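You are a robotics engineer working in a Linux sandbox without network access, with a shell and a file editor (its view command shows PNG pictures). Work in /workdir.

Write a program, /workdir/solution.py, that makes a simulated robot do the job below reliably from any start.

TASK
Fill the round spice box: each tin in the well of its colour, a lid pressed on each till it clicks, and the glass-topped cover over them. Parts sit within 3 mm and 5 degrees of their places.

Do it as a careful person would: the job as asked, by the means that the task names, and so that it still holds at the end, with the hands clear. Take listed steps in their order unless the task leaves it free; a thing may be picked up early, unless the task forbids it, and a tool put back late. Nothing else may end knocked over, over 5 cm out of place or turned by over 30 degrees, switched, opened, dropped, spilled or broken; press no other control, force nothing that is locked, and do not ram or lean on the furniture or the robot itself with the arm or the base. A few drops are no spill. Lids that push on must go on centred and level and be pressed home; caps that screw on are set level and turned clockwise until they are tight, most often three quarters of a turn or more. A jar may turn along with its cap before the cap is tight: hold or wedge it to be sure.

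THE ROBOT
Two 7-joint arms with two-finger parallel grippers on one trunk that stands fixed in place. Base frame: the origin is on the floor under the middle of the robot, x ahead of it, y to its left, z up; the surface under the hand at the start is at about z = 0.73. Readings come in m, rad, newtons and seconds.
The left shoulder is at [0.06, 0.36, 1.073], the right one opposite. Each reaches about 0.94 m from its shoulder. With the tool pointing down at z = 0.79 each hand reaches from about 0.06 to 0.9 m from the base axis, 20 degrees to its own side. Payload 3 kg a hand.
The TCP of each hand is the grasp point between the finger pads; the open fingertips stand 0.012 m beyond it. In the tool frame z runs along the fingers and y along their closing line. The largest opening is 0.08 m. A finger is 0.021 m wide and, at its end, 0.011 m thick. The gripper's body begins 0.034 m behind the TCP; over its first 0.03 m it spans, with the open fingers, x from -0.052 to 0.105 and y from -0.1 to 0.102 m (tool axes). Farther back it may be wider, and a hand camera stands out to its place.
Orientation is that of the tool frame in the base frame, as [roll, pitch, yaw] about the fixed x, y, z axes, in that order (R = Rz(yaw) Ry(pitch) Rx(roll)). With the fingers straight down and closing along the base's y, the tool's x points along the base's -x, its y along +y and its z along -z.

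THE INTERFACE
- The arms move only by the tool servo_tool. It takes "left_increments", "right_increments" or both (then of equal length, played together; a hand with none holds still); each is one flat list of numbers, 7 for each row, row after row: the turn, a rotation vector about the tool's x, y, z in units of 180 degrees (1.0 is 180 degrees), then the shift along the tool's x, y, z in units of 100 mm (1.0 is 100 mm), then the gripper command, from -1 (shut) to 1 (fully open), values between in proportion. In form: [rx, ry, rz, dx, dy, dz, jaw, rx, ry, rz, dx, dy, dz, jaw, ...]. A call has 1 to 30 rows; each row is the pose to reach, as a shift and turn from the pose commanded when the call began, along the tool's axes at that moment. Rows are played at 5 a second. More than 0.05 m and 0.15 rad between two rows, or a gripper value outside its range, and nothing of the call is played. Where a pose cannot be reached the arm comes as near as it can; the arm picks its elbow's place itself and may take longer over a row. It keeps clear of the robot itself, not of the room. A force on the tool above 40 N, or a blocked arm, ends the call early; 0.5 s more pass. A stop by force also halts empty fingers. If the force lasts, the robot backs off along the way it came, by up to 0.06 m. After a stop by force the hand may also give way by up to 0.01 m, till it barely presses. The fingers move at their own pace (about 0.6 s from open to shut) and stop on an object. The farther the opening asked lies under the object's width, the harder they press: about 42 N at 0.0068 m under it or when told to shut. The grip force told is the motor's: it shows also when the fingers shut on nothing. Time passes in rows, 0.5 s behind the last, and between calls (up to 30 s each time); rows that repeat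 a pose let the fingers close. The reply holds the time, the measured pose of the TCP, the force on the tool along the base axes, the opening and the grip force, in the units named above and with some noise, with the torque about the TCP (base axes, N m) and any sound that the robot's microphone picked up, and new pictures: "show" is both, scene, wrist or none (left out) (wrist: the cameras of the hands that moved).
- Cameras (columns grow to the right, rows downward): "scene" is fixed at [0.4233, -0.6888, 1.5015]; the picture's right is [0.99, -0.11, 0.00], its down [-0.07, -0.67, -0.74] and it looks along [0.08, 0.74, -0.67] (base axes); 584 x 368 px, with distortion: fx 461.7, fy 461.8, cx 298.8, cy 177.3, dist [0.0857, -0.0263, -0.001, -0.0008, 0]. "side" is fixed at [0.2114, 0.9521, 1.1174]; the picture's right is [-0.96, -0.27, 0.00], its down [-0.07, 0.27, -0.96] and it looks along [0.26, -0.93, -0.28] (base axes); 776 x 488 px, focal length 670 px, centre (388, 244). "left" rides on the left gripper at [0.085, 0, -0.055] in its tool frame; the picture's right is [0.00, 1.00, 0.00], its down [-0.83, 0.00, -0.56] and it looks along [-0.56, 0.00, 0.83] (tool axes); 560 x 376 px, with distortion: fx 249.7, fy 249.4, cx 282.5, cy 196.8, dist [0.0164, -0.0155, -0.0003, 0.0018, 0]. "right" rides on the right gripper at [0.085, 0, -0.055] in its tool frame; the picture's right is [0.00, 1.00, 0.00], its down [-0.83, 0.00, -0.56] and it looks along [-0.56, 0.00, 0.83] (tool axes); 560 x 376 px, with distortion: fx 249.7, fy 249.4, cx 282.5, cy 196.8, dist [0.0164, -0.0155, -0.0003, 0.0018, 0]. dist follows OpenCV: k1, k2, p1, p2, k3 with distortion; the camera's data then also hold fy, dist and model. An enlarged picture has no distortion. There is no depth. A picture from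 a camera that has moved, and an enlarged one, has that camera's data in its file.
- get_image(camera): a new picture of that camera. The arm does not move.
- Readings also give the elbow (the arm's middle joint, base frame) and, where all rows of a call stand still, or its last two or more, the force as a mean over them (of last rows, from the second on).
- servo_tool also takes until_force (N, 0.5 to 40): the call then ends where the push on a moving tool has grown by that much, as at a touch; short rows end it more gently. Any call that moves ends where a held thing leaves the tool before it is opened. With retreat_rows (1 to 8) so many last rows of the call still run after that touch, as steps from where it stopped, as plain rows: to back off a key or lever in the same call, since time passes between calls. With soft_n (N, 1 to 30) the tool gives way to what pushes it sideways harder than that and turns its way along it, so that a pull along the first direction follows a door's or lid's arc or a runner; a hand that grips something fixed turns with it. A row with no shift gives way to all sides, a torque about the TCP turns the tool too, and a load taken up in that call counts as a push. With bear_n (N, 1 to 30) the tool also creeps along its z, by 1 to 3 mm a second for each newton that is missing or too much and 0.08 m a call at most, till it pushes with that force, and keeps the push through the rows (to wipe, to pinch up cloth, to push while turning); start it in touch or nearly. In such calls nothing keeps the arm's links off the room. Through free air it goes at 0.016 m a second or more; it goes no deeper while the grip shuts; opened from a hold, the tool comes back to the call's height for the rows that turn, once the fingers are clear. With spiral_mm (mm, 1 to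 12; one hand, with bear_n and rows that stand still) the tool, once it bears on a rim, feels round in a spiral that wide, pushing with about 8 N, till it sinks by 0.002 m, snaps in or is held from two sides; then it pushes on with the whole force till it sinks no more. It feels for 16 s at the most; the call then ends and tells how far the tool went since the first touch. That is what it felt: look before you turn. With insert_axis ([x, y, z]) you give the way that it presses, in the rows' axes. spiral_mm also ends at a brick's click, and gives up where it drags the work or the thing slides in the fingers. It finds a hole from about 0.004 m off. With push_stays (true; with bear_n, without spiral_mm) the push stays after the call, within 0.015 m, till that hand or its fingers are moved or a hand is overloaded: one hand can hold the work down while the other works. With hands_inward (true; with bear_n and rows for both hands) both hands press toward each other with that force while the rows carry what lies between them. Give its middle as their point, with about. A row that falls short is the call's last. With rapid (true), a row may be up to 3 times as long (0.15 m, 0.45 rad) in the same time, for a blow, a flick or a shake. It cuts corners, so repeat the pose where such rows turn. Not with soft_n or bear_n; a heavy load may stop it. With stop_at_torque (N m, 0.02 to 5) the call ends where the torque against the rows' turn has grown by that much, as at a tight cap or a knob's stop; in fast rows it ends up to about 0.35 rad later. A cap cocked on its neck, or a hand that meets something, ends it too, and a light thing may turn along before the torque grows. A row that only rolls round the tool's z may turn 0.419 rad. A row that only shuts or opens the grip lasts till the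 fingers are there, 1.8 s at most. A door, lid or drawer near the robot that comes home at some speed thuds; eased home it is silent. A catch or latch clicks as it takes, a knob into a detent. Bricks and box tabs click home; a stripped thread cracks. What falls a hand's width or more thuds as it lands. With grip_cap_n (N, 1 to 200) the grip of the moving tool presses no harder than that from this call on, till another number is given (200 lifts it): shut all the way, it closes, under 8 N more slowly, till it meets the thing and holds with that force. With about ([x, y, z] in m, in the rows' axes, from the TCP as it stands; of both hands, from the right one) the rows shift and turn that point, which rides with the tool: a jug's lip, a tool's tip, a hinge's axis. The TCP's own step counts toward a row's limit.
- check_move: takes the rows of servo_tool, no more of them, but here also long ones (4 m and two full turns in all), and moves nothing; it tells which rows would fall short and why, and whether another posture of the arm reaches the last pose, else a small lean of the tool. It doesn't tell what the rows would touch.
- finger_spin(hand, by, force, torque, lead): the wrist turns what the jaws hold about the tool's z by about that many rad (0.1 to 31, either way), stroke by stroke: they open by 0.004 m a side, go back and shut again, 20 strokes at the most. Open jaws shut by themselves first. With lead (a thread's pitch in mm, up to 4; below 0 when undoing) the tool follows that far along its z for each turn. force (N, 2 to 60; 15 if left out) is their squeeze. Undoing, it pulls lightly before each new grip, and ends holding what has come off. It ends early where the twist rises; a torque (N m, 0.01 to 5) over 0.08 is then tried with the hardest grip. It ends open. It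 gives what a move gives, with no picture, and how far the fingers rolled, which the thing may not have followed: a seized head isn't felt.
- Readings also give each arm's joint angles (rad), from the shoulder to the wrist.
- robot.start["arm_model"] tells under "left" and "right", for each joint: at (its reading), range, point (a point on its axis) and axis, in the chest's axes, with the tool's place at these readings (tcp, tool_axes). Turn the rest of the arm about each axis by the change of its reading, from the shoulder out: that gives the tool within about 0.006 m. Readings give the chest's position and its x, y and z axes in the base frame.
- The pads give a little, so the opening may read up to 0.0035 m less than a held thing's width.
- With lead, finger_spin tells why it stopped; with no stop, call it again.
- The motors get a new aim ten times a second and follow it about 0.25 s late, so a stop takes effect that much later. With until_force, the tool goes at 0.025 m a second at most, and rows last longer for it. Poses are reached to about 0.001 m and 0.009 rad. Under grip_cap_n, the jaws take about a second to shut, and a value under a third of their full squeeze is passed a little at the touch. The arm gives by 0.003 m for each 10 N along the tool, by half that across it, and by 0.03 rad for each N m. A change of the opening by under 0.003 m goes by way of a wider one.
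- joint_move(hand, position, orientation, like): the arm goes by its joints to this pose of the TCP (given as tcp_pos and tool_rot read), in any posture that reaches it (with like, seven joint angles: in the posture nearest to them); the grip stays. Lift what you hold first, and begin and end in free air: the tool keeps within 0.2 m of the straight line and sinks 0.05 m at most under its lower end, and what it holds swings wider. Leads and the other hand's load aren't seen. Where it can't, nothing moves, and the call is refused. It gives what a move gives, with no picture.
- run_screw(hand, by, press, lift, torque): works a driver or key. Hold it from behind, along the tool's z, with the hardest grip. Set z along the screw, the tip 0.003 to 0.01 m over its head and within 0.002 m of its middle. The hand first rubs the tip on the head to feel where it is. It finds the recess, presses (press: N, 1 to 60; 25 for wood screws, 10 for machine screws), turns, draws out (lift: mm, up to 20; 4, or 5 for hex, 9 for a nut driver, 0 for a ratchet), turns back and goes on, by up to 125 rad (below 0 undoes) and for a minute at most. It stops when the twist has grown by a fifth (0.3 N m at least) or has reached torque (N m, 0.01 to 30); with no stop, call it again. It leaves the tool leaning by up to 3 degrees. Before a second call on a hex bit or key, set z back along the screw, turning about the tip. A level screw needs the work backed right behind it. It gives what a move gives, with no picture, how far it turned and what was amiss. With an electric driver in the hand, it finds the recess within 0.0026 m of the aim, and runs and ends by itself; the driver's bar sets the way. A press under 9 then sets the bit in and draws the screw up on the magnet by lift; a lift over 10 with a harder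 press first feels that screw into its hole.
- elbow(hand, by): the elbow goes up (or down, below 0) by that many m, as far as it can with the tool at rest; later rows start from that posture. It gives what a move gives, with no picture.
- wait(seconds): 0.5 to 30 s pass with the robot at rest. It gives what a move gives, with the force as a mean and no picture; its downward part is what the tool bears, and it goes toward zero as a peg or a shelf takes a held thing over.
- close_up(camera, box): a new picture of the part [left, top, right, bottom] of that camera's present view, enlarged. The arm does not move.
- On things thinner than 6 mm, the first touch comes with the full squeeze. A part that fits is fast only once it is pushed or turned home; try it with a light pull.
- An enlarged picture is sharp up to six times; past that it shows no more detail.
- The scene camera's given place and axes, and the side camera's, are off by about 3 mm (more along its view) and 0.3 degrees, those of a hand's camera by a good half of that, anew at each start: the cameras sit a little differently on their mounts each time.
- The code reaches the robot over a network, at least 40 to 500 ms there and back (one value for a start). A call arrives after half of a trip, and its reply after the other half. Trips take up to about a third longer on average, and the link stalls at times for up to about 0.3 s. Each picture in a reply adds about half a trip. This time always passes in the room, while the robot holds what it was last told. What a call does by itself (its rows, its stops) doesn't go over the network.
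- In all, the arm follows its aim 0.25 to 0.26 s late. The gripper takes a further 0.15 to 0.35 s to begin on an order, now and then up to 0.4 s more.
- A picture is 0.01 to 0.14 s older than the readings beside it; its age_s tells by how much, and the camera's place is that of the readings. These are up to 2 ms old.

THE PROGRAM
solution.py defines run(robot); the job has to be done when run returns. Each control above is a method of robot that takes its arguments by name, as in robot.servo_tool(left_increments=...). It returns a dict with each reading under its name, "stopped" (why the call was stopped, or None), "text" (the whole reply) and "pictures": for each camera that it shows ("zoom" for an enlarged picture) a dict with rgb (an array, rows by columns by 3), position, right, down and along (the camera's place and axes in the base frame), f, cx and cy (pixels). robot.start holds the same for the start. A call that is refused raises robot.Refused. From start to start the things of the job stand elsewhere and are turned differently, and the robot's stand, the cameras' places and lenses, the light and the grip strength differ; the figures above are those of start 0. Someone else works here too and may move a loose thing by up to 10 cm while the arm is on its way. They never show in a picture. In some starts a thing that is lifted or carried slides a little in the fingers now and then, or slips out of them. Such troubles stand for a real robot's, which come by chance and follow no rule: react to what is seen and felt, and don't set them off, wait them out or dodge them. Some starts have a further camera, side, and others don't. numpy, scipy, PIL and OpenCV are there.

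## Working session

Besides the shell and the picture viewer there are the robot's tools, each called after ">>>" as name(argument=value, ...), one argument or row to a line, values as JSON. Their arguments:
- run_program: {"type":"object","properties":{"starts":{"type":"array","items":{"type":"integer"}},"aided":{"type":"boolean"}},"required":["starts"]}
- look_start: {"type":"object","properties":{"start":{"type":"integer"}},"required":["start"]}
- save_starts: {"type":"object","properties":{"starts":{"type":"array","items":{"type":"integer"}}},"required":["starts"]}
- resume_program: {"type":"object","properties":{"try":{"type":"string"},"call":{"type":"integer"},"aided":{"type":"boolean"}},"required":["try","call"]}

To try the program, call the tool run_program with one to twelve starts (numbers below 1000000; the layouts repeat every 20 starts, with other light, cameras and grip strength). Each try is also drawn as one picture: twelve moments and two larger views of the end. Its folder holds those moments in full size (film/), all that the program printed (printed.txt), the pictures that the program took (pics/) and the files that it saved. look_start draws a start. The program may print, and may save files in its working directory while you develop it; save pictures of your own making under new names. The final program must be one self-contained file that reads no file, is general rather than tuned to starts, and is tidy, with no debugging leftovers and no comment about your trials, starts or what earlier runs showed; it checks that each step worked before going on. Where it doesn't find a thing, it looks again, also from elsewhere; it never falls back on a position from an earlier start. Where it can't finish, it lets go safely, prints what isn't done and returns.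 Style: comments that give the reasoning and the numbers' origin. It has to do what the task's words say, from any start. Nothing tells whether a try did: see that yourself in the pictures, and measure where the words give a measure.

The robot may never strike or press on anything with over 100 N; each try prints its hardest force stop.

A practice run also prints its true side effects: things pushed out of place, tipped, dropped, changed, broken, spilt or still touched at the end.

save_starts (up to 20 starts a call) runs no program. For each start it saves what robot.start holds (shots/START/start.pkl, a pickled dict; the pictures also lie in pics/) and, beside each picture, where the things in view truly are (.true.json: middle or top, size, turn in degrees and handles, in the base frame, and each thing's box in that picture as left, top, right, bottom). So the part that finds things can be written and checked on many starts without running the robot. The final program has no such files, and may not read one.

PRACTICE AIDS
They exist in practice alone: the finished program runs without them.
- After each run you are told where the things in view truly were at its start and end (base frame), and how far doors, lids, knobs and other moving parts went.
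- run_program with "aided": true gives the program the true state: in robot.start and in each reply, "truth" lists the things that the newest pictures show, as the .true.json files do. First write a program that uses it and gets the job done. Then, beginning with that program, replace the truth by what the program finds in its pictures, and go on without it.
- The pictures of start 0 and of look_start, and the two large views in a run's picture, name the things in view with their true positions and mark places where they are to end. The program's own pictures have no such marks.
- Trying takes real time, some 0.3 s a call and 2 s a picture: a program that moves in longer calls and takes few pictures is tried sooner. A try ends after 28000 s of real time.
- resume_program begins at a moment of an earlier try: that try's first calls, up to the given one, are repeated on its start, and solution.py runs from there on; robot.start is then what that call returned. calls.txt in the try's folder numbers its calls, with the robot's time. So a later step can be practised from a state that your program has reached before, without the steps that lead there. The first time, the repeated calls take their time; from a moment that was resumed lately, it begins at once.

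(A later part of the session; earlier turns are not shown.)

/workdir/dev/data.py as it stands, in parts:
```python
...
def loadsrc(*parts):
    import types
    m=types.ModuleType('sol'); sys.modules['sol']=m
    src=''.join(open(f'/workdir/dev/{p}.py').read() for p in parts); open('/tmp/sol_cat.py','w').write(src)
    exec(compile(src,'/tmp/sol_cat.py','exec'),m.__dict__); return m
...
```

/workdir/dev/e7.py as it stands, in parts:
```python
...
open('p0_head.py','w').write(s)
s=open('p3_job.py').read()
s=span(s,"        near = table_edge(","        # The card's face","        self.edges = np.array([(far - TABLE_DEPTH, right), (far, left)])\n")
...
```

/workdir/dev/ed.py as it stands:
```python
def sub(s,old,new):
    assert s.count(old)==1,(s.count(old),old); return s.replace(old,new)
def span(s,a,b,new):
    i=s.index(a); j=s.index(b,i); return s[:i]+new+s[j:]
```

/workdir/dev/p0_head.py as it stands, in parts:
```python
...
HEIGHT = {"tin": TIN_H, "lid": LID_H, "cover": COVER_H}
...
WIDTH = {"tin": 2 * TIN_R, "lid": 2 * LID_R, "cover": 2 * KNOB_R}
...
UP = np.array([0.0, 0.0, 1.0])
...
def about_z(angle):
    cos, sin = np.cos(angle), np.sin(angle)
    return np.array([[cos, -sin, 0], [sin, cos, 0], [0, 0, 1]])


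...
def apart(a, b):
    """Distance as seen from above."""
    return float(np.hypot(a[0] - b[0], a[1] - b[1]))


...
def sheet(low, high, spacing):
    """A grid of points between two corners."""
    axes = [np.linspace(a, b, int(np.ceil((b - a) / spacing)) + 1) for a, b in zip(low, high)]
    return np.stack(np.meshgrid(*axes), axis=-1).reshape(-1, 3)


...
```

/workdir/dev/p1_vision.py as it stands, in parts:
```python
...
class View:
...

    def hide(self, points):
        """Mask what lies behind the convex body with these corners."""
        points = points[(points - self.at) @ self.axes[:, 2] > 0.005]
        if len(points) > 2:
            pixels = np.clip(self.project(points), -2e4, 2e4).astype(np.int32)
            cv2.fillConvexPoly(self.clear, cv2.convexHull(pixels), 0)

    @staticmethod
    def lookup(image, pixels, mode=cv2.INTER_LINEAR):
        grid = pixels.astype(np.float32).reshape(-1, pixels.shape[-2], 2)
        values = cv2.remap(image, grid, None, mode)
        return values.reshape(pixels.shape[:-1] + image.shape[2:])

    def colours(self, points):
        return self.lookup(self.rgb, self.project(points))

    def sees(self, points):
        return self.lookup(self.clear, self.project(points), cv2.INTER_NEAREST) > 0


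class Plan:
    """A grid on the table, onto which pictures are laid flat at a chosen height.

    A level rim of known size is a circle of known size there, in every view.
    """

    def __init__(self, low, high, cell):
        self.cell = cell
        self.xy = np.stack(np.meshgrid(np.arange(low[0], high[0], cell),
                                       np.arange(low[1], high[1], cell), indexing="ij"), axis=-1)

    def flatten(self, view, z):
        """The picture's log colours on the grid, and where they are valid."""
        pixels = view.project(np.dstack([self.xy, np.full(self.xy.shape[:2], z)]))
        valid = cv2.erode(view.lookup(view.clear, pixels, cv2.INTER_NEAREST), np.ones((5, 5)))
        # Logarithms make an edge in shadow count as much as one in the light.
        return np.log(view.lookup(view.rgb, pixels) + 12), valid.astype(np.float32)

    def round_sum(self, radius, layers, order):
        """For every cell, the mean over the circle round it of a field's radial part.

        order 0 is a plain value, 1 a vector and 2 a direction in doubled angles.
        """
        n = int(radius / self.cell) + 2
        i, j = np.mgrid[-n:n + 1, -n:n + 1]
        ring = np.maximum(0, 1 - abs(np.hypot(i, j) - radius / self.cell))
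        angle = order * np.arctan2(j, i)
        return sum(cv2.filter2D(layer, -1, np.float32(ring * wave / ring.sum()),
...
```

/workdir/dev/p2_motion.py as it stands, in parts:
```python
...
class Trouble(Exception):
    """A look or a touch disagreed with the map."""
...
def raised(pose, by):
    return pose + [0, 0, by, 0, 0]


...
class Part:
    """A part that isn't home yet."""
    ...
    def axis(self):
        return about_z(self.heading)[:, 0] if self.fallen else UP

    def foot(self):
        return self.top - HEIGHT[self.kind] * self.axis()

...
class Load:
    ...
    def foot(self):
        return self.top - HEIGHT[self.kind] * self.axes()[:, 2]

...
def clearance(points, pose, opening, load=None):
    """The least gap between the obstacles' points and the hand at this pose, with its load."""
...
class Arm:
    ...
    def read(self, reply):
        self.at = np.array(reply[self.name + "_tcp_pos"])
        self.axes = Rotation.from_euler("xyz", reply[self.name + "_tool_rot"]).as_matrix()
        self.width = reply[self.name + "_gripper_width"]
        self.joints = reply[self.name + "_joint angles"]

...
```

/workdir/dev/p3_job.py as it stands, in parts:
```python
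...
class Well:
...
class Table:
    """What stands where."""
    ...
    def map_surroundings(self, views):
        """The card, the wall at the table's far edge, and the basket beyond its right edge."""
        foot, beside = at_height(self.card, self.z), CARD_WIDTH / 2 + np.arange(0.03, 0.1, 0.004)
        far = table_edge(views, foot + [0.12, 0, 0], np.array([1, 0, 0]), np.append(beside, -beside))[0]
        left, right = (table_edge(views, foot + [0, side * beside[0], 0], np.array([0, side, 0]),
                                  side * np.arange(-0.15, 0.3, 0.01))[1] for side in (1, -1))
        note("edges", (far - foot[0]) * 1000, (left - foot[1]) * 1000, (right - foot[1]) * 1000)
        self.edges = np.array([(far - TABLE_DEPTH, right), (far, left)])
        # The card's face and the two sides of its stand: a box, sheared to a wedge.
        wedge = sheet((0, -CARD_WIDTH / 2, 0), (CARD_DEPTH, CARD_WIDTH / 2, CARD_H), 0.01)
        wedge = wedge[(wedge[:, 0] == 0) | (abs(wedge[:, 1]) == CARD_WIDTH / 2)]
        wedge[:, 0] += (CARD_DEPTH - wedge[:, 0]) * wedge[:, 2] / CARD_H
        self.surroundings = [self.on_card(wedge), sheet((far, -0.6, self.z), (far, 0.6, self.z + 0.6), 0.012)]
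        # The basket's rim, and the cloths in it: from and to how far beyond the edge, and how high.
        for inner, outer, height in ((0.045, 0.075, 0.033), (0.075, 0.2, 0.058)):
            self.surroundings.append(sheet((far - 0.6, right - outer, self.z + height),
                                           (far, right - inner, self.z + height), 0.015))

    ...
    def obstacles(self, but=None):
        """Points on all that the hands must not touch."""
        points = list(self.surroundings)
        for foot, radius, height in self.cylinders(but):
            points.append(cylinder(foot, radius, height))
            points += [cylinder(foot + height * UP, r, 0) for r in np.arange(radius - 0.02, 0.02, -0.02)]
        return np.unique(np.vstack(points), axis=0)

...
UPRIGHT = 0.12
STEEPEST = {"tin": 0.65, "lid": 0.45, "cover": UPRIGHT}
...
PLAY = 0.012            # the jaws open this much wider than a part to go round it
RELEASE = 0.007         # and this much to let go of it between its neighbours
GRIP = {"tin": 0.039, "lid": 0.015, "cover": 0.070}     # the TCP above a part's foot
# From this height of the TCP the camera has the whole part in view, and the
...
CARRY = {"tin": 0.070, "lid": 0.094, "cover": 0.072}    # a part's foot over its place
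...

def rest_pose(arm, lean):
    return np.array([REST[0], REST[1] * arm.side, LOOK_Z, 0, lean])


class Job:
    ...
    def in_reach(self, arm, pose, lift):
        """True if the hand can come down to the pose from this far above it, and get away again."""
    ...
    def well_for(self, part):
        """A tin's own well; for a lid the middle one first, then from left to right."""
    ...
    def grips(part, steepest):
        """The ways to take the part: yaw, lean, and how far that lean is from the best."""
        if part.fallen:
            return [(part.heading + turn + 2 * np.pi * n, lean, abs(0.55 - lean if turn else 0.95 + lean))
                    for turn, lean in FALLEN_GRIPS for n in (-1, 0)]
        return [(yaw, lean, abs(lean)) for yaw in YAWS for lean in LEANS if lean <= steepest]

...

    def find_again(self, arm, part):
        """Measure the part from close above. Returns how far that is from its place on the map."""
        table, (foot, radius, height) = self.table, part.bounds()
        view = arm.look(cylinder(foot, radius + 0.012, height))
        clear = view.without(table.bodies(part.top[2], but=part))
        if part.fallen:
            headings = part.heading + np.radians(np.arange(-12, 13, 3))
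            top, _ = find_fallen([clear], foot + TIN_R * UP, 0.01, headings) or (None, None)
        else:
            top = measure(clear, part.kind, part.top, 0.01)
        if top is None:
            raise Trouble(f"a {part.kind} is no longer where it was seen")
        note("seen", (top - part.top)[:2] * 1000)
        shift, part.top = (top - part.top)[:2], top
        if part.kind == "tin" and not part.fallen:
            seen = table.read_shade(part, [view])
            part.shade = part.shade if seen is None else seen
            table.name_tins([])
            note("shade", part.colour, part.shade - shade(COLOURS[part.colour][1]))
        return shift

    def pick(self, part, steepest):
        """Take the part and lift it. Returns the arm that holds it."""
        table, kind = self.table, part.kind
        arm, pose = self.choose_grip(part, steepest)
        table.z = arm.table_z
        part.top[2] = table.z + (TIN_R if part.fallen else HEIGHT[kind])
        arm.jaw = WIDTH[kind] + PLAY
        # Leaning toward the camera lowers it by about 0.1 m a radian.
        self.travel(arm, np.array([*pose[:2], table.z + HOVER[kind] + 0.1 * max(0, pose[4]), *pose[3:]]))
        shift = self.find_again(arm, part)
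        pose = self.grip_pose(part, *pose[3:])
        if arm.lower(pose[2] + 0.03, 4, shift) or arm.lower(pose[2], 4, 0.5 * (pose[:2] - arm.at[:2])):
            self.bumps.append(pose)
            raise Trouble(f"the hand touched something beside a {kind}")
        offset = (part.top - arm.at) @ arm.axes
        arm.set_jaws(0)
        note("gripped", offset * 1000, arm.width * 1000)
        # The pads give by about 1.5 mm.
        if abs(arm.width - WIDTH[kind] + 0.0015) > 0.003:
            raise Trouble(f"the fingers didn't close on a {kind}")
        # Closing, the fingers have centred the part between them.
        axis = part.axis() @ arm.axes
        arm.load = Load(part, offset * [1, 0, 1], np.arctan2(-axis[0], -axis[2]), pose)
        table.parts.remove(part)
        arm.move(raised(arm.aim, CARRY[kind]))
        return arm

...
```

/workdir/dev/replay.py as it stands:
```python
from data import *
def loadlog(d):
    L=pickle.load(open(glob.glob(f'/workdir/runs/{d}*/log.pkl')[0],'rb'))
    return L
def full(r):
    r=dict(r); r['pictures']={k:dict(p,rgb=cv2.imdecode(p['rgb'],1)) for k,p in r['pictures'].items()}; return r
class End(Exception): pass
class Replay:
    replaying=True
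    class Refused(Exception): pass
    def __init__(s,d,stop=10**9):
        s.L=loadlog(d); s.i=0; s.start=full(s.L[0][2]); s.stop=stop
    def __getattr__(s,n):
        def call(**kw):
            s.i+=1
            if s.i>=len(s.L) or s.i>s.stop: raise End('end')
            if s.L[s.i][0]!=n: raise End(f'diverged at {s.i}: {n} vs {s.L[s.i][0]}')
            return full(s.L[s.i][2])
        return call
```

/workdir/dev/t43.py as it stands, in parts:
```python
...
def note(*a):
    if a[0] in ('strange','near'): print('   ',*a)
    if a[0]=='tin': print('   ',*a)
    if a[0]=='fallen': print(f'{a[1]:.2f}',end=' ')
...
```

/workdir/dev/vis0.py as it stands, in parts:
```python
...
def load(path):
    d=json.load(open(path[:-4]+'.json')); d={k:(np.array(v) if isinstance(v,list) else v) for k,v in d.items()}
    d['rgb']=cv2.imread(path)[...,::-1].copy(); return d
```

View /workdir/dev/v.png

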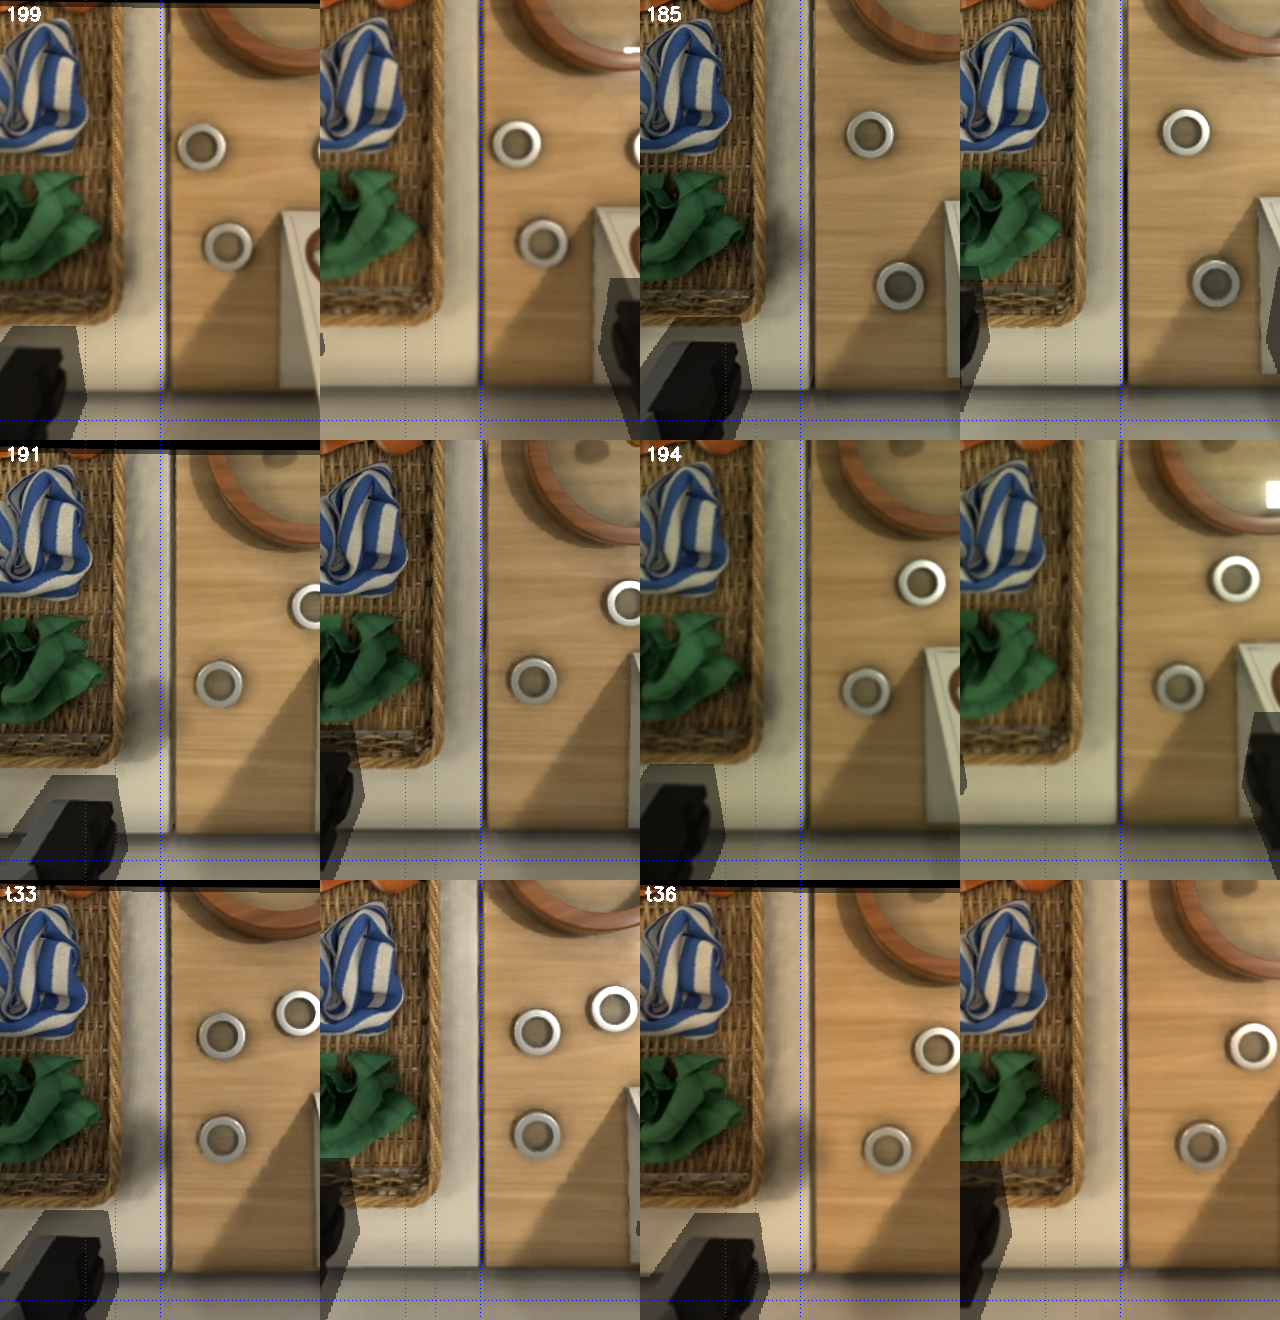

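```bash
cd /workdir/dev; mkdir -p old9; cp p0_head.py p1_vision.py p2_motion.py p3_job.py old9/; python3 - <<'E'
from ed import *
s=open('p3_job.py').read()
s=sub(s,'''((0.045, 0.075, 0.033), (0.075, 0.2, 0.058)):
            self.surroundings.append(sheet((far - 0.6, right - outer, self.z + height),
                                           (far, right - inner, self.z + height), 0.015))''',
'''((0.035, 0.07, 0.033), (0.07, 0.2, 0.058)):
            self.surroundings.append(sheet((far - 0.6, right - outer, self.z + height),
                                           (far - 0.085, right - inner, self.z + height), 0.015))''')
s=sub(s,'''RELEASE = 0.007 ''','''RELEASE = 0.007 ''')
s=sub(s,'''GRIP = {"tin": 0.039''','''# Where a centred grip is tight, the hand may stand aside: across the fingers as far as the
# pads still cover the part's middle, and along the closing line as far as the open jaws allow.
ASIDES = [np.array([across, along, 0]) for across in (0, -0.005, 0.005) for along in (0, -0.011, 0.011)]
GRIP = {"tin": 0.039''')
s=span(s,'''    @staticmethod
    def grip_pose(''','''    def find_again(''','''    @staticmethod
    def grip_pose(part, aside, yaw, lean):
        # A leaning fingertip reaches down with its corner, 0.0105 from its middle.
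        rise = 0.0105 * abs(np.sin(lean)) - 0.012 * (1 - np.cos(lean))
        if part.fallen:
            # Near the top, so that the hand stays high when it stands the tin up, and
            # with the fingertips 4 mm above any lid.
            place = part.top - 0.01 * part.axis() + 0.005 * UP
        else:
            place = part.foot() + GRIP[part.kind] * UP
        return np.array([*(place + rise * UP + about_z(yaw) @ aside), yaw, lean])

    def rate_grips(self, part, steepest, aside):
        """The cost, hand and pose of each way to take the part: clear of things, then plain and near."""
        kind, points = part.kind, self.table.obstacles(but=part)
        points = points[np.linalg.norm(points - part.top, axis=1) < 0.45]
        seat = self.seat(kind, self.well_for(part))
        for yaw, lean, tilt in self.grips(part, steepest):
            pose = self.grip_pose(part, aside, yaw, lean)
            lifted = raised(pose, CARRY[kind])
            over_seat = np.array([*seat[:2], lifted[2], 0, min(lean, UPRIGHT)])
            gap = min(clearance(points, p, opening_for(kind, aside)) for p in (pose, lifted))
            # Each time that a like grip has touched something, its gap is taken for 4 mm less.
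            doubt = 0.004 * sum(apart(pose, bump) < 0.02 and np.linalg.norm((pose - bump)[3:]) < 0.18
                                for bump in self.bumps)
            # A millimetre under 8 of gap costs as much as 0.1 rad of lean or 1 rad of yaw.
            cost = 150 * (max(0, 0.008 - gap) + doubt) + 0.15 * abs(yaw) + 1.5 * tilt
            for arm in self.arms if gap > -0.002 else []:
                strain = max(arm.strain(p) for p in (pose, lifted, over_seat))
                offside = max(0, (self.table.block[1] - part.top[1]) * arm.side)
                if strain < 1:
                    yield cost + 3 * offside + 0.3 * strain, arm, pose

    def choose_grip(self, part, steepest):
        """The hand, pose and offset of the cheapest grip that is in reach."""
        options = []
        for aside in ASIDES:
            # Standing aside must win 4 mm of gap, as the closing fingers may have to drag the part.
            extra = 0.6 * aside.any()
            if all(option[0] > extra for option in options):
                options += [(cost + extra, arm, pose, aside)
                            for cost, arm, pose in self.rate_grips(part, steepest, aside)]
        for _, arm, pose, aside in sorted(options, key=lambda option: option[0])[:40]:
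            if self.in_reach(arm, pose, CARRY[part.kind]):
                note("grip", part.kind, part.colour, part.top[:2], arm.name, np.degrees(pose[3:]), aside[:2] * 1000, clearance(self.table.obstacles(but=part), pose, opening_for(part.kind, aside)) * 1000, arm.strain(pose))
                return arm, pose, aside
        raise Trouble(f"no grip on a {part.kind} is clear and in reach")

''')
s=sub(s,'''        arm, pose = self.choose_grip(part, steepest)
''','''        arm, pose, aside = self.choose_grip(part, steepest)
''')
s=sub(s,'''        arm.jaw = WIDTH[kind] + PLAY
        # Leaning toward''','''        arm.jaw = opening_for(kind, aside)
        # Leaning toward''')
s=sub(s,'''        pose = self.grip_pose(part, *pose[3:])''','''        pose = self.grip_pose(part, aside, *pose[3:])''')
s=sub(s,'''def rest_pose(arm, lean):''','''def opening_for(kind, aside):
    return min(0.08, WIDTH[kind] + PLAY + 2 * abs(aside[1]))


def rest_pose(arm, lean):''')
open('p3_job.py','w').write(s)
E
cat > t53.py <<'E'
# feasibility map of the pockets, for a lid (right) or a tin (left)
from replay import *
from multiprocessing import Pool
def setup(S,d='018_start99'):
    R=Replay(d); j=S.Job(R)
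    m=pickle.load(open(f'/workdir/dev/first_{d}.pkl','rb')); T=j.table=S.Table()
    for k in 'z block card edges'.split(): setattr(T,k,m[k])
    T.wells=[S.Well(**w) for w in m['wells']]
    for w in T.wells: w.tin=True
    far,right=T.edges[1][0],T.edges[0][1]
    T.surroundings=m['surroundings'][:2]+[S.sheet((far-0.6,right-o,T.z+h),(far-0.085,right-i,T.z+h),0.015) for i,o,h in ((0.035,0.07,0.033),(0.07,0.2,0.058))]
    j.in_reach=lambda *a:True
    return j,T
def row(a):
    kind,side,dx=a
    S=loadsrc('p0_head','p1_vision','p2_motion','p3_job'); S.note=lambda *a:None
    j,T=setup(S); out=[]
    for dy in (0.03,0.04,0.05,0.06,0.07,0.085,0.1):
        p=S.Part(kind,np.array([T.edges[1][0]-dx,T.card[1]+side*(0.21+dy),T.z+S.HEIGHT[kind]]),colour='red'); T.parts=[p]
        c=min(j.rate_grips(p,S.STEEPEST[kind],S.ASIDES[0]),key=lambda o:o[0],default=None)
        g0='--' if c is None else f'{S.clearance(T.obstacles(p),c[2],S.WIDTH[kind]+S.PLAY)*1000:.0f}'
        try:
            arm,pose,aside=j.choose_grip(p,S.STEEPEST[kind])
            g=S.clearance(T.obstacles(p),pose,S.opening_for(kind,aside))*1000
            out.append(f'{g0:>2}>{g:2.0f} y{np.degrees(pose[3]):3.0f} l{pose[4]:5.2f} {aside[0]*1000:2.0f},{aside[1]*1000:3.0f}')
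        except S.Trouble: out.append(f'{g0:>2}>--'+' '*19)
    return f'{dx*1000:3.0f} | '+' | '.join(out)
if __name__=='__main__':
  with Pool(2) as P:
    for kind,side in (('lid',-1),('tin',1)):
        print(kind,'rows: from wall; columns: 30 40 50 60 70 85 100 from card')
        t=time.time()
        for r in P.imap(row,[(kind,side,dx) for dx in (0.04,0.06,0.08,0.09,0.1,0.115,0.13,0.16,0.19)]): print(r,flush=True)
        print(time.time()-t)
E
python3 t53.py
```

```text
lid rows: from wall; columns: 30 40 50 60 70 85 100 from card
 40 | -->--                    | -->--                    | -->--                    | -->--                    | -->--                    | -->--                    | -->--                   
 60 | -->--                    | -->--                    | -->--                    | -->--                    | -->--                    | -->-1 y 25 l 0.35 -5,-11 | -1>-1 y 20 l 0.25  0,  0
 80 | -->--                    | -->--                    | -->--                    | -->--                    | -->--                    | --> 2 y 35 l 0.25 -5,-11 |  2> 2 y 30 l 0.10  0,  0
 90 | -->--                    | -->--                    | -->--                    | --> 1 y 70 l 0.25 -5, 11 | --> 2 y 70 l 0.25 -5, 11 |  1> 4 y-45 l 0.00  5,-11 |  6> 6 y 40 l 0.10  0,  0
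100 | --> 3 y 90 l 0.45 -5, 11 | --> 3 y 90 l 0.25 -5, 11 | --> 4 y 90 l 0.05 -5, 11 | -0> 5 y 85 l 0.00 -5, 11 |  1> 8 y 75 l 0.10 -5, 11 |  4> 9 y 65 l 0.00 -5, 11 |  9> 9 y 45 l 0.00  0,  0
115 | -2> 2 y 85 l 0.45 -5, 11 |  2> 2 y 90 l 0.35  0,  0 |  1> 6 y 90 l 0.10 -5, 11 |  8> 8 y 90 l 0.05  0,  0 |  8> 8 y 80 l 0.00  0,  0 | 10>10 y 65 l 0.00  0,  0 |  8> 8 y-45 l 0.00  0,  0
130 | -1>-1 y 85 l 0.45  0,  0 |  2> 2 y 90 l 0.35  0,  0 |  1> 6 y 90 l 0.10 -5, 11 |  9> 9 y 90 l 0.05  0,  0 | 10>10 y 80 l 0.00  0,  0 | 10>10 y 65 l 0.00  0,  0 |  8> 8 y-45 l 0.00  0,  0
160 |  2> 2 y 75 l 0.45  0,  0 |  5> 5 y 60 l 0.45  0,  0 |  8> 8 y 50 l 0.45  0,  0 |  8> 8 y 80 l 0.05  0,  0 |  8> 8 y 65 l 0.00  0,  0 |  9> 9 y 50 l 0.00  0,  0 |  8> 8 y-45 l 0.00  0,  0
190 |  8> 8 y 35 l 0.35  0,  0 |  8> 8 y 50 l 0.25  0,  0 |  8> 8 y 55 l 0.10  0,  0 |  9> 9 y 50 l 0.00  0,  0 | 11>11 y 40 l 0.00  0,  0 | 11>11 y 30 l 0.00  0,  0 |  9> 9 y-45 l 0.00  0,  0
245.17624831199646
tin rows: from wall; columns: 30 40 50 60 70 85 100 from card
 40 | -->--                    | -->--                    | -->--                    | -->--                    | -->--                    | --> 1 y-20 l 0.65 -5, 11 |  2> 7 y -5 l 0.45 -5, 11
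 60 | -->--                    | -->--                    | -->--                    | -->--                    | -->-0 y-35 l 0.65 -5, 11 |  1> 6 y-25 l 0.65 -5, 11 |  7> 8 y-10 l 0.25 -5, 11
 80 | -->--                    | --> 1 y-65 l 0.65 -5,-11 | --> 3 y-60 l 0.65 -5,-11 |  0> 5 y-60 l 0.65 -5,-11 |  4> 8 y-55 l 0.55 -5,-11 |  9> 9 y-40 l 0.65  0,  0 |  8> 8 y-30 l 0.35  0,  0
 90 | --> 4 y-75 l 0.65 -5,-11 | -0> 7 y-70 l 0.65 -5,-11 |  3>11 y-65 l 0.65 -5,-11 |  5> 8 y-65 l 0.45 -5,-11 |  9> 9 y-50 l 0.65  0,  0 |  8> 8 y-45 l 0.45  0,  0 |  9> 9 y-35 l 0.25  0,  0
100 |  2> 9 y-80 l 0.65 -5,-11 |  5> 7 y-80 l 0.45 -5,-11 |  9> 9 y-65 l 0.65  0,  0 |  9> 9 y-60 l 0.55  0,  0 |  8> 8 y-55 l 0.45  0,  0 |  9> 9 y-55 l 0.25  0,  0 |  9> 9 y-45 l 0.00  0,  0
115 |  9> 9 y-85 l 0.65  0,  0 |  8> 8 y-90 l 0.45  0,  0 |  8> 8 y-90 l 0.25  0,  0 |  8> 8 y-90 l 0.00  0,  0 |  9> 9 y-80 l 0.00  0,  0 |  8> 8 y-60 l 0.00  0,  0 | 10>10 y-45 l 0.00  0,  0
130 | 10>10 y-85 l 0.65  0,  0 |  8> 8 y-85 l 0.45  0,  0 |  9> 9 y-90 l 0.25  0,  0 |  8> 8 y-90 l 0.00  0,  0 |  8> 8 y-70 l 0.00  0,  0 |  8> 8 y-55 l 0.00  0,  0 |  9> 9 y-40 l 0.00  0,  0
160 |  8> 8 y-60 l 0.45  0,  0 |  8> 8 y-55 l 0.35  0,  0 | 10>10 y-50 l 0.25  0,  0 |  9> 9 y-70 l 0.00  0,  0 |  9> 9 y-50 l 0.00  0,  0 | 10>10 y-40 l 0.00  0,  0 |  9> 9 y-25 l 0.00  0,  0
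190 |  8> 8 y-10 l 0.25  0,  0 |  8> 8 y-30 l 0.05  0,  0 |  9> 9 y-35 l 0.00  0,  0 |  9> 9 y-25 l 0.00  0,  0 |  9> 9 y-20 l 0.00  0,  0 | 11>11 y-15 l 0.00  0,  0 |  9> 9 y  0 l 0.00  0,  0
297.4472041130066
```

```bash
cd /workdir/dev; cat data.sh; cat p8_full.py | head -50; cat > p8_aside.py <<'E'

# practice: force off-centre grips
_rate = Job.rate_grips
_K = [0]
_choose = Job.choose_grip
def _forced(self, part, steepest):
    global ASIDES
    keep = ASIDES
    _K[0] += 1
    try:
        ASIDES = [keep[[4, 5, 7, 8, 1, 2][_K[0] % 6]]]
        try:
            return _choose(self, part, steepest)
        except Trouble:
            ASIDES = keep
            return _choose(self, part, steepest)
    finally:
        ASIDES = keep
Job.choose_grip = _forced
E
sh data.sh p8_aside.py
```

```text
cd /workdir/dev; cat p0_head.py p1_vision.py p2_motion.py p3_job.py p8_topple.py $1 p9_dev.py > ../solution.py; python3 -m py_compile ../solution.py

class _Enough(Exception): pass
def run(robot):
    job, rng = Job(robot), _seeded(robot)
    _WANT.extend(rng.choice(list(COLOURS), 3, replace=False))
    job.prepare(); job.survey()
    for k in range(2):
        try:
            _topple(job, rng, 0.025)
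        except Trouble as t:
            note("TROUBLE in hook", t); job.back_off(); job.survey()
    note("SURVEY")
    job.table.parts = [p for p in job.table.parts if not p.fallen]
    for a in job.arms: a.jaw = 0.08
    nxt = job.next_part
    def next_part():
        if all(w.tin for w in job.table.wells): raise _Enough
        return nxt()
    job.next_part = next_part
    with contextlib.suppress(_Enough):
        job.work()
```

```bash
cd /workdir/dev; cat p0_head.py p1_vision.py p2_motion.py p3_job.py p8_aside.py p9_dev.py > ../solution.py; python3 -m py_compile ../solution.py && echo ok
```

```text
ok
```

>>> run_program(
  starts=[181,185,194],
  aided=true,
)

```text
start 181: the program ran to its end; ended at 532 s after 291 calls; force stops 0; side effects: none; picture: runs/040_start181/film.png
truly, at the start (base frame, m): round spice block middle [0.465, -0.014, 0.745], turned -94.0 degrees; green cardamom tin middle [0.456, 0.15, 0.752], turned -125.0 degrees; red cloves tin middle [0.61, 0.241, 0.752], turned 26.0 degrees; yellow ginger tin middle [0.364, 0.264, 0.752], turned -171.0 degrees; blue cinnamon tin middle [0.533, 0.153, 0.752], turned -75.0 degrees; white pepper tin middle [0.358, 0.186, 0.752], turned -53.0 degrees; purple fennel tin middle [0.453, 0.241, 0.752], turned -66.0 degrees; black nutmeg tin middle [0.532, 0.261, 0.752], turned 52.0 degrees; glass-topped cover middle [0.433, -0.287, 0.768], turned -113.0 degrees; window lid middle [0.616, 0.145, 0.736], turned -98.0 degrees; window lid middle [0.645, 0.07, 0.736], turned 168.0 degrees; window lid middle [0.652, -0.012, 0.736], turned 77.0 degrees; window lid middle [0.636, -0.101, 0.736], turned 79.0 degrees; window lid middle [0.626, -0.181, 0.736], turned 95.0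 degrees; window lid middle [0.621, -0.257, 0.736], turned 99.0 degrees; window lid middle [0.642, -0.338, 0.736], turned 40.0 degrees
truly, at the end (base frame, m): round spice block middle [0.465, -0.014, 0.745], turned -94.0 degrees; green cardamom tin middle [0.465, -0.014, 0.764], turned -127.0 degrees; red cloves tin middle [0.461, -0.082, 0.764], turned 63.0 degrees; yellow ginger tin middle [0.522, -0.052, 0.764], turned -173.0 degrees; blue cinnamon tin middle [0.527, 0.016, 0.764], turned -76.0 degrees; white pepper tin middle [0.471, 0.054, 0.764], turned -143.0 degrees; purple fennel tin middle [0.409, 0.025, 0.764], turned -99.0 degrees; black nutmeg tin middle [0.404, -0.043, 0.764], turned 51.0 degrees; glass-topped cover middle [0.465, -0.013, 0.79], turned -114.0 degrees; window lid middle [0.465, -0.014, 0.784], turned -81.0 degrees; window lid middle [0.471, 0.054, 0.784], turned -177.0 degrees; window lid middle [0.409, 0.025, 0.784], turned 76.0 degrees; window lid middle [0.527, 0.016, 0.784], turned 84.0 degrees; window lid middle [0.404, -0.043, 0.784], turned 89.0 degrees; window lid middle [0.522, -0.052, 0.784], turned 17.0 degrees; window lid middle [0.461, -0.082, 0.784], turned -48.0 degrees
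troubles 0 calls 292 pictures 69 real 418s cpu 37s

start 185: the program ran to its end; ended at 600 s after 344 calls; force stops 0; side effects: none; picture: runs/040_start185/film.png
truly, at the start (base frame, m): round spice block middle [0.502, 0.04, 0.745], turned -87.0 degrees; green cardamom tin middle [0.502, 0.197, 0.752], turned -109.0 degrees; red cloves tin middle [0.811, 0.252, 0.752], turned 10.0 degrees; yellow ginger tin middle [0.424, 0.309, 0.752], turned 114.0 degrees; blue cinnamon tin middle [0.602, 0.199, 0.752], turned -88.0 degrees; white pepper tin middle [0.422, 0.231, 0.752], turned 146.0 degrees; purple fennel tin middle [0.514, 0.284, 0.752], turned -96.0 degrees; black nutmeg tin middle [0.662, 0.295, 0.752], turned -62.0 degrees; glass-topped cover middle [0.479, -0.216, 0.768], turned 172.0 degrees; window lid middle [0.682, 0.192, 0.736], turned 96.0 degrees; window lid middle [0.661, 0.109, 0.736], turned 82.0 degrees; window lid middle [0.658, 0.034, 0.736], turned 95.0 degrees; window lid middle [0.673, -0.062, 0.736], turned 91.0 degrees; window lid middle [0.662, -0.146, 0.736], turned -125.0 degrees; window lid middle [0.824, -0.261, 0.736], turned 172.0 degrees; window lid middle [0.664, -0.293, 0.736], turned 120.0 degrees
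truly, at the end (base frame, m): round spice block middle [0.502, 0.04, 0.745], turned -87.0 degrees; green cardamom tin middle [0.501, 0.04, 0.764], turned -110.0 degrees; red cloves tin middle [0.506, -0.028, 0.764], turned 113.0 degrees; yellow ginger tin middle [0.562, 0.009, 0.764], turned 46.0 degrees; blue cinnamon tin middle [0.558, 0.077, 0.764], turned -81.0 degrees; white pepper tin middle [0.498, 0.108, 0.764], turned 171.0 degrees; purple fennel tin middle [0.441, 0.07, 0.764], turned -138.0 degrees; black nutmeg tin middle [0.445, 0.002, 0.764], turned -64.0 degrees; glass-topped cover middle [0.501, 0.039, 0.79], turned 172.0 degrees; window lid middle [0.501, 0.04, 0.784], turned 113.0 degrees; window lid middle [0.498, 0.108, 0.784], turned -27.0 degrees; window lid middle [0.558, 0.077, 0.784], turned 88.0 degrees; window lid middle [0.441, 0.07, 0.784], turned 77.0 degrees; window lid middle [0.562, 0.009, 0.784], turned -152.0 degrees; window lid middle [0.445, 0.002, 0.784], turned 124.0 degrees; window lid middle [0.506, -0.028, 0.784], turned 163.0 degrees
Looking again: a tin is no longer where it was seen
troubles 1 calls 345 pictures 83 real 489s cpu 52s

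start 194: the program ran to its end; ended at 703 s after 412 calls; force stops 0; side effects: none; picture: runs/040_start194/film.png
truly, at the start (base frame, m): round spice block middle [0.503, 0.083, 0.745], turned -86.0 degrees; green cardamom tin middle [0.506, 0.263, 0.752], turned -134.0 degrees; red cloves tin middle [0.682, 0.328, 0.752], turned -101.0 degrees; yellow ginger tin middle [0.416, 0.328, 0.752], turned 37.0 degrees; blue cinnamon tin middle [0.58, 0.244, 0.752], turned -83.0 degrees; white pepper tin middle [0.41, 0.247, 0.752], turned -69.0 degrees; purple fennel tin middle [0.752, 0.324, 0.752], turned 178.0 degrees; black nutmeg tin middle [0.596, 0.34, 0.752], turned 125.0 degrees; glass-topped cover middle [0.515, -0.167, 0.768], turned 89.0 degrees; window lid middle [0.678, 0.258, 0.736], turned 97.0 degrees; window lid middle [0.673, 0.167, 0.736], turned 109.0 degrees; window lid middle [0.671, 0.083, 0.736], turned 48.0 degrees; window lid middle [0.672, 0.005, 0.736], turned 86.0 degrees; window lid middle [0.671, -0.064, 0.736], turned 94.0 degrees; window lid middle [0.67, -0.182, 0.736], turned -71.0 degrees; window lid middle [0.787, -0.242, 0.736], turned -37.0 degrees
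truly, at the end (base frame, m): round spice block middle [0.503, 0.083, 0.745], turned -86.0 degrees; green cardamom tin middle [0.504, 0.083, 0.764], turned -135.0 degrees; red cloves tin middle [0.51, 0.015, 0.764], turned -54.0 degrees; yellow ginger tin middle [0.566, 0.054, 0.764], turned -1.0 degrees; blue cinnamon tin middle [0.56, 0.122, 0.764], turned -81.0 degrees; white pepper tin middle [0.498, 0.152, 0.764], turned -153.0 degrees; purple fennel tin middle [0.442, 0.112, 0.764], turned 179.0 degrees; black nutmeg tin middle [0.448, 0.044, 0.764], turned 126.0 degrees; glass-topped cover middle [0.503, 0.082, 0.79], turned 89.0 degrees; window lid middle [0.504, 0.083, 0.784], turned 81.0 degrees; window lid middle [0.498, 0.152, 0.784], turned 94.0 degrees; window lid middle [0.56, 0.122, 0.784], turned 67.0 degrees; window lid middle [0.442, 0.112, 0.784], turned 95.0 degrees; window lid middle [0.566, 0.054, 0.784], turned 69.0 degrees; window lid middle [0.448, 0.044, 0.784], turned -33.0 degrees; window lid middle [0.51, 0.015, 0.784], turned -78.0 degrees
Looking again: a lid has tipped in the fingers
Looking again: the lid slipped out of the left hand
Looking again: the fingers didn't close on a lid
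troubles 3 calls 413 pictures 110 real 578s cpu 71s
```

```bash
cd /workdir; cp dev/final_v4.py solution.py; grep -E "grip |gripped|load |TROUBLE|HEARD" runs/040_start194/notes.txt | cut -c1-130; for s in 181 185; do grep -E "grip |load " runs/040_start$s/notes.txt | grep -A1 "grip " | grep -v '^--' | paste - - | awk '{$1="";$2="";print}' | cut -c1-170; done
```

```text
77 #47 grip tin green [0.506 0.263] left [0.000 0.000] [-5.00 11.00] 23.03 0
98 #52 gripped [-4.47 -10.96 -6.62] 44.40
105 #56 load [0.58 0.01 -0.22] -0.07 0.98
118 #64 grip tin blue [0.581 0.243] left [0.000 0.000] [5.00 -11.00] 13.66 0
127 #69 gripped [5.07 10.25 -3.75] 44.20
131 #72 load [-0.61 -0.01 -0.26] -0.24 1.00
143 #80 grip tin yellow [0.416 0.329] left [15.00 0.00] [5.00 11.00] 8.73 0.21
153 #85 gripped [4.75 -11.11 -5.41] 44.30
158 #88 load [1.17 0.22 -0.64] -0.20 1.00
170 #96 grip tin red [0.683 0.329] left [0.000 0.000] [0.00 -11.00] 15.07 0
180 #101 gripped [0.55 10.01 -6.27] 44.10
186 #104 load [-0.15 0.03 5.32] -0.18 1.00
193 #109 load [0.02 -0.01 5.44] -0.06 1.00
201 #114 grip tin black [0.596 0.339] left [0.000 0.000] [0.00 11.00] 50.00 0
210 #119 gripped [0.13 -10.71 -5.78] 44.60
215 #122 load [0.51 -0.00 -0.14] -0.10 1.00
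228 #130 grip tin purple [0.755 0.324] left [-25.00 0.00] [-5.00 -11.00] 9.06 0
239 #135 gripped [-4.35 10.88 -5.35] 44.30
244 #138 load [0.31 0.04 -0.23] -0.14 0.98
257 #146 grip tin white [0.410 0.246] left [0.000 0.000] [-5.00 11.00] 28.29 0.19
265 #151 gripped [-5.17 -11.28 -4.77] 44.30
270 #154 load [0.86 0.20 -0.92] -0.10 1.00
283 #162 grip lid None [0.679 0.258] left [20.00 0.00] [5.00 -11.00] 9.24 0
295 #167 gripped [5.22 11.01 2.16] 48.50
300 #170 load [1.03 -0.00 -0.69] -0.10 0.96
311 #178 grip lid None [0.674 0.167] left [0.000 0.000] [5.00 11.00] 7.91 0
321 #183 gripped [4.86 -10.78 4.61] 48.60
325 #186 load [0.48 0.00 2.96] 1.03 0.94
333 #191 load [-1.27 -0.01 1.02] 0.90 1.00
334 #193 load [-1.31 0.02 1.14] 1.15 1.00
337 #196 load [-1.25 -0.02 1.05] -0.23 0.90
344 #201 load [-1.38 0.01 1.10] 0.28 0.94
345 #203 load [-1.37 -0.00 1.12] 0.36 0.94
348 #206 load [-1.25 -0.01 1.04] -0.17 0.92
348 #206 TROUBLE a lid has tipped in the fingers
402 #236 grip lid None [0.693 0.180] left [10.00 0.00] [0.00 -11.00] 9.06 0
413 #241 gripped [0.21 11.15 2.55] 49.50
417 #243 TROUBLE the lid slipped out of the left hand
458 #268 grip lid None [0.665 0.165] left [-15.00 0.00] [0.00 11.00] 7.96 0
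469 #273 gripped [0.35 -10.70 3.88] 49.30
473 #276 load [1.16 0.05 -0.65] 0.20 0.99
483 #284 grip lid None [0.672 0.083] left [-30.00 -17.19] [-5.00 -11.00] 10.55 0
493 #289 gripped [-6.32 9.68 3.69] 48.40
497 #292 load [0.95 0.07 0.98] -2.27 0.94
512 #301 grip lid None [0.674 0.005] right [-35.00 -2.86] [-5.00 11.00] 9.02 0
523 #306 gripped [-5.56 -10.55 1.54] 49.20
528 #309 load [1.06 -0.18 -0.31] -0.15 0.99
539 #317 grip lid None [0.671 -0.064] right [5.00 0.00] [5.00 -11.00] 13.40 0
549 #322 gripped [6.01 10.91 3.71] 49.20
554 #325 load [0.96 -0.20 -0.33] 0.25 0.93
564 #333 grip lid None [0.669 -0.183] right [0.00 -5.73] [5.00 11.00] 10.38 0
575 #338 gripped [4.65 -13.13 4.40] 0.00
575 #338 TROUBLE the fingers didn't close on a lid
609 #363 grip lid None [0.662 -0.088] right [20.00 0.00] [0.00 -11.00] 8.39 0
628 #368 gripped [-0.84 10.80 1.74] 49.60
633 #371 load [0.17 -0.21 -0.42] -0.12 0.97
644 #379 grip lid None [0.788 -0.243] right [80.00 0.00] [0.00 11.00] 9.78 0
656 #384 gripped [0.41 -11.56 3.70] 49.50
662 #387 load [0.26 -0.16 -0.39] 0.13 1.00
672 #395 grip cover None [0.515 -0.169] right [0.000 0.000] [-5.00 -11.00] 50.00 0
682 #400 gripped [-5.11 10.98 23.58] 26.80
687 #403 load [0.27 -0.06 -0.77] 0.06 0.96
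  grip tin green [0.457 0.150] left [25.00 0.00] [-5.00 11.00] 8.84 0 110 #56 load [-0.46 -0.16 -0.82] -0.12 0.98
  grip tin blue [0.533 0.153] left [0.000 0.000] [5.00 -11.00] 13.69 0 139 #72 load [-0.06 -0.27 -0.64] 0.08 0.98
  grip tin yellow [0.365 0.264] left [-40.00 0.00] [5.00 11.00] 8.46 0.68 168 #88 load [-1.61 -0.15 -0.22] -0.60 0.95
  grip tin red [0.611 0.242] left [0.000 0.000] [0.00 -11.00] 16.85 0 197 #104 load [-0.64 -0.18 -0.34] -0.01 0.98
  grip tin black [0.533 0.263] left [0.000 0.000] [0.00 11.00] 29.35 0 227 #120 load [-0.19 -0.18 -0.43] 0.00 0.98
  grip tin purple [0.454 0.242] left [0.000 0.000] [-5.00 -11.00] 32.42 0 255 #136 load [-0.44 -0.21 -0.62] 0.18 1.00
  grip tin white [0.359 0.186] left [0.000 0.000] [-5.00 11.00] 50.00 0.56 283 #152 load [-0.14 -0.16 -0.15] 0.18 1.00
  grip lid None [0.616 0.146] left [-20.00 0.00] [5.00 -11.00] 12.99 0 313 #168 load [-0.65 -0.19 -0.73] 0.07 0.97
  grip lid None [0.646 0.071] left [5.00 -2.86] [5.00 11.00] 8.04 0 340 #184 load [1.34 -0.19 -1.97] 0.42 0.89
  grip lid None [0.652 -0.012] left [20.00 -2.86] [0.00 -11.00] 7.76 0 367 #200 load [0.80 -0.22 -1.30] 0.12 0.96
  grip lid None [0.637 -0.100] right [15.00 0.00] [0.00 11.00] 8.15 0 399 #217 load [1.74 -0.05 -0.63] 0.01 0.94
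  grip lid None [0.626 -0.181] right [40.00 0.00] [-5.00 -11.00] 10.67 0 427 #233 load [1.83 -0.07 -0.55] 0.13 0.96
  grip lid None [0.622 -0.256] right [0.000 0.000] [-5.00 11.00] 8.61 0 455 #249 load [1.89 -0.02 -0.76] -0.13 1.00
  grip lid None [0.641 -0.337] right [0.000 0.000] [5.00 -11.00] 15.17 0 484 #265 load [-0.11 0.01 -0.44] 0.03 0.99
  grip cover None [0.434 -0.288] right [0.000 0.000] [5.00 11.00] 50.00 0 512 #281 load [1.07 0.11 -1.05] -0.03 0.98
  grip tin green [0.502 0.197] left [-45.00 0.00] [-5.00 11.00] 13.47 0 103 #56 load [1.08 0.04 -0.40] -0.16 1.00
  grip tin blue [0.602 0.198] left [0.000 0.000] [5.00 -11.00] 23.32 0 148 #89 grip tin blue [0.520 0.215] left [-30.00 0.00] [5.00 11.00] 11.95 0
  load [0.51 0.08 -0.30] -0.19 1.00 189 #106 grip tin yellow [0.424 0.309] left [30.00 0.00] [0.00 -11.00] 8.10 0
  load [1.50 0.10 -0.73] -0.34 1.00 216 #122 grip tin red [0.813 0.252] left [-85.00 25.78] [0.00 11.00] 8.43 0
  grip tin red [0.783 0.276] left [-65.00 0.00] [-5.00 -11.00] 8.62 0 256 #143 load [0.47 -0.02 -0.05] -0.22 1.00
  grip tin black [0.663 0.296] left [0.000 0.000] [-5.00 11.00] 39.76 0 284 #159 load [-0.75 -0.02 0.06] 0.04 1.00
  grip tin purple [0.514 0.285] left [0.000 0.000] [5.00 -11.00] 37.01 0 313 #177 load [0.95 0.01 -0.35] -0.40 1.00
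  grip tin white [0.421 0.231] left [0.000 0.000] [5.00 11.00] 43.83 0 339 #193 load [-0.66 -0.03 0.05] -0.37 0.98
  grip lid None [0.681 0.192] left [15.00 0.00] [0.00 -11.00] 8.32 0 366 #209 load [1.53 0.01 -0.78] 0.29 0.97
  grip lid None [0.660 0.110] left [25.00 -2.86] [0.00 11.00] 8.31 0 393 #225 load [-0.17 0.04 -0.89] -0.34 1.00
  grip lid None [0.657 0.035] right [-10.00 -2.86] [-5.00 -11.00] 7.66 0 424 #242 load [-0.58 -0.26 -0.48] 0.06 0.97
  grip lid None [0.672 -0.061] right [0.000 0.000] [-5.00 11.00] 7.91 0 450 #258 load [-0.19 -0.20 -0.32] 0.04 0.97
  grip lid None [0.661 -0.145] right [0.000 0.000] [5.00 -11.00] 14.00 0 475 #274 load [-0.24 -0.27 -0.48] 0.01 0.94
  grip lid None [0.823 -0.259] right [85.00 25.78] [5.00 11.00] 7.98 0 518 #295 grip lid None [0.697 -0.111] right [0.000 0.000] [0.00 -11.00] 12.70 0
  load [-0.58 -0.26 -0.23] 0.14 1.00 543 #311 grip lid None [0.663 -0.292] right [0.000 0.000] [0.00 11.00] 14.00 0
  load [-0.89 -0.18 -0.26] 0.47 0.89 569 #327 grip cover None [0.478 -0.216] right [0.000 0.000] [-5.00 -11.00] 50.00 0
  load [-1.15 0.20 -0.61] 0.07 0.76
```

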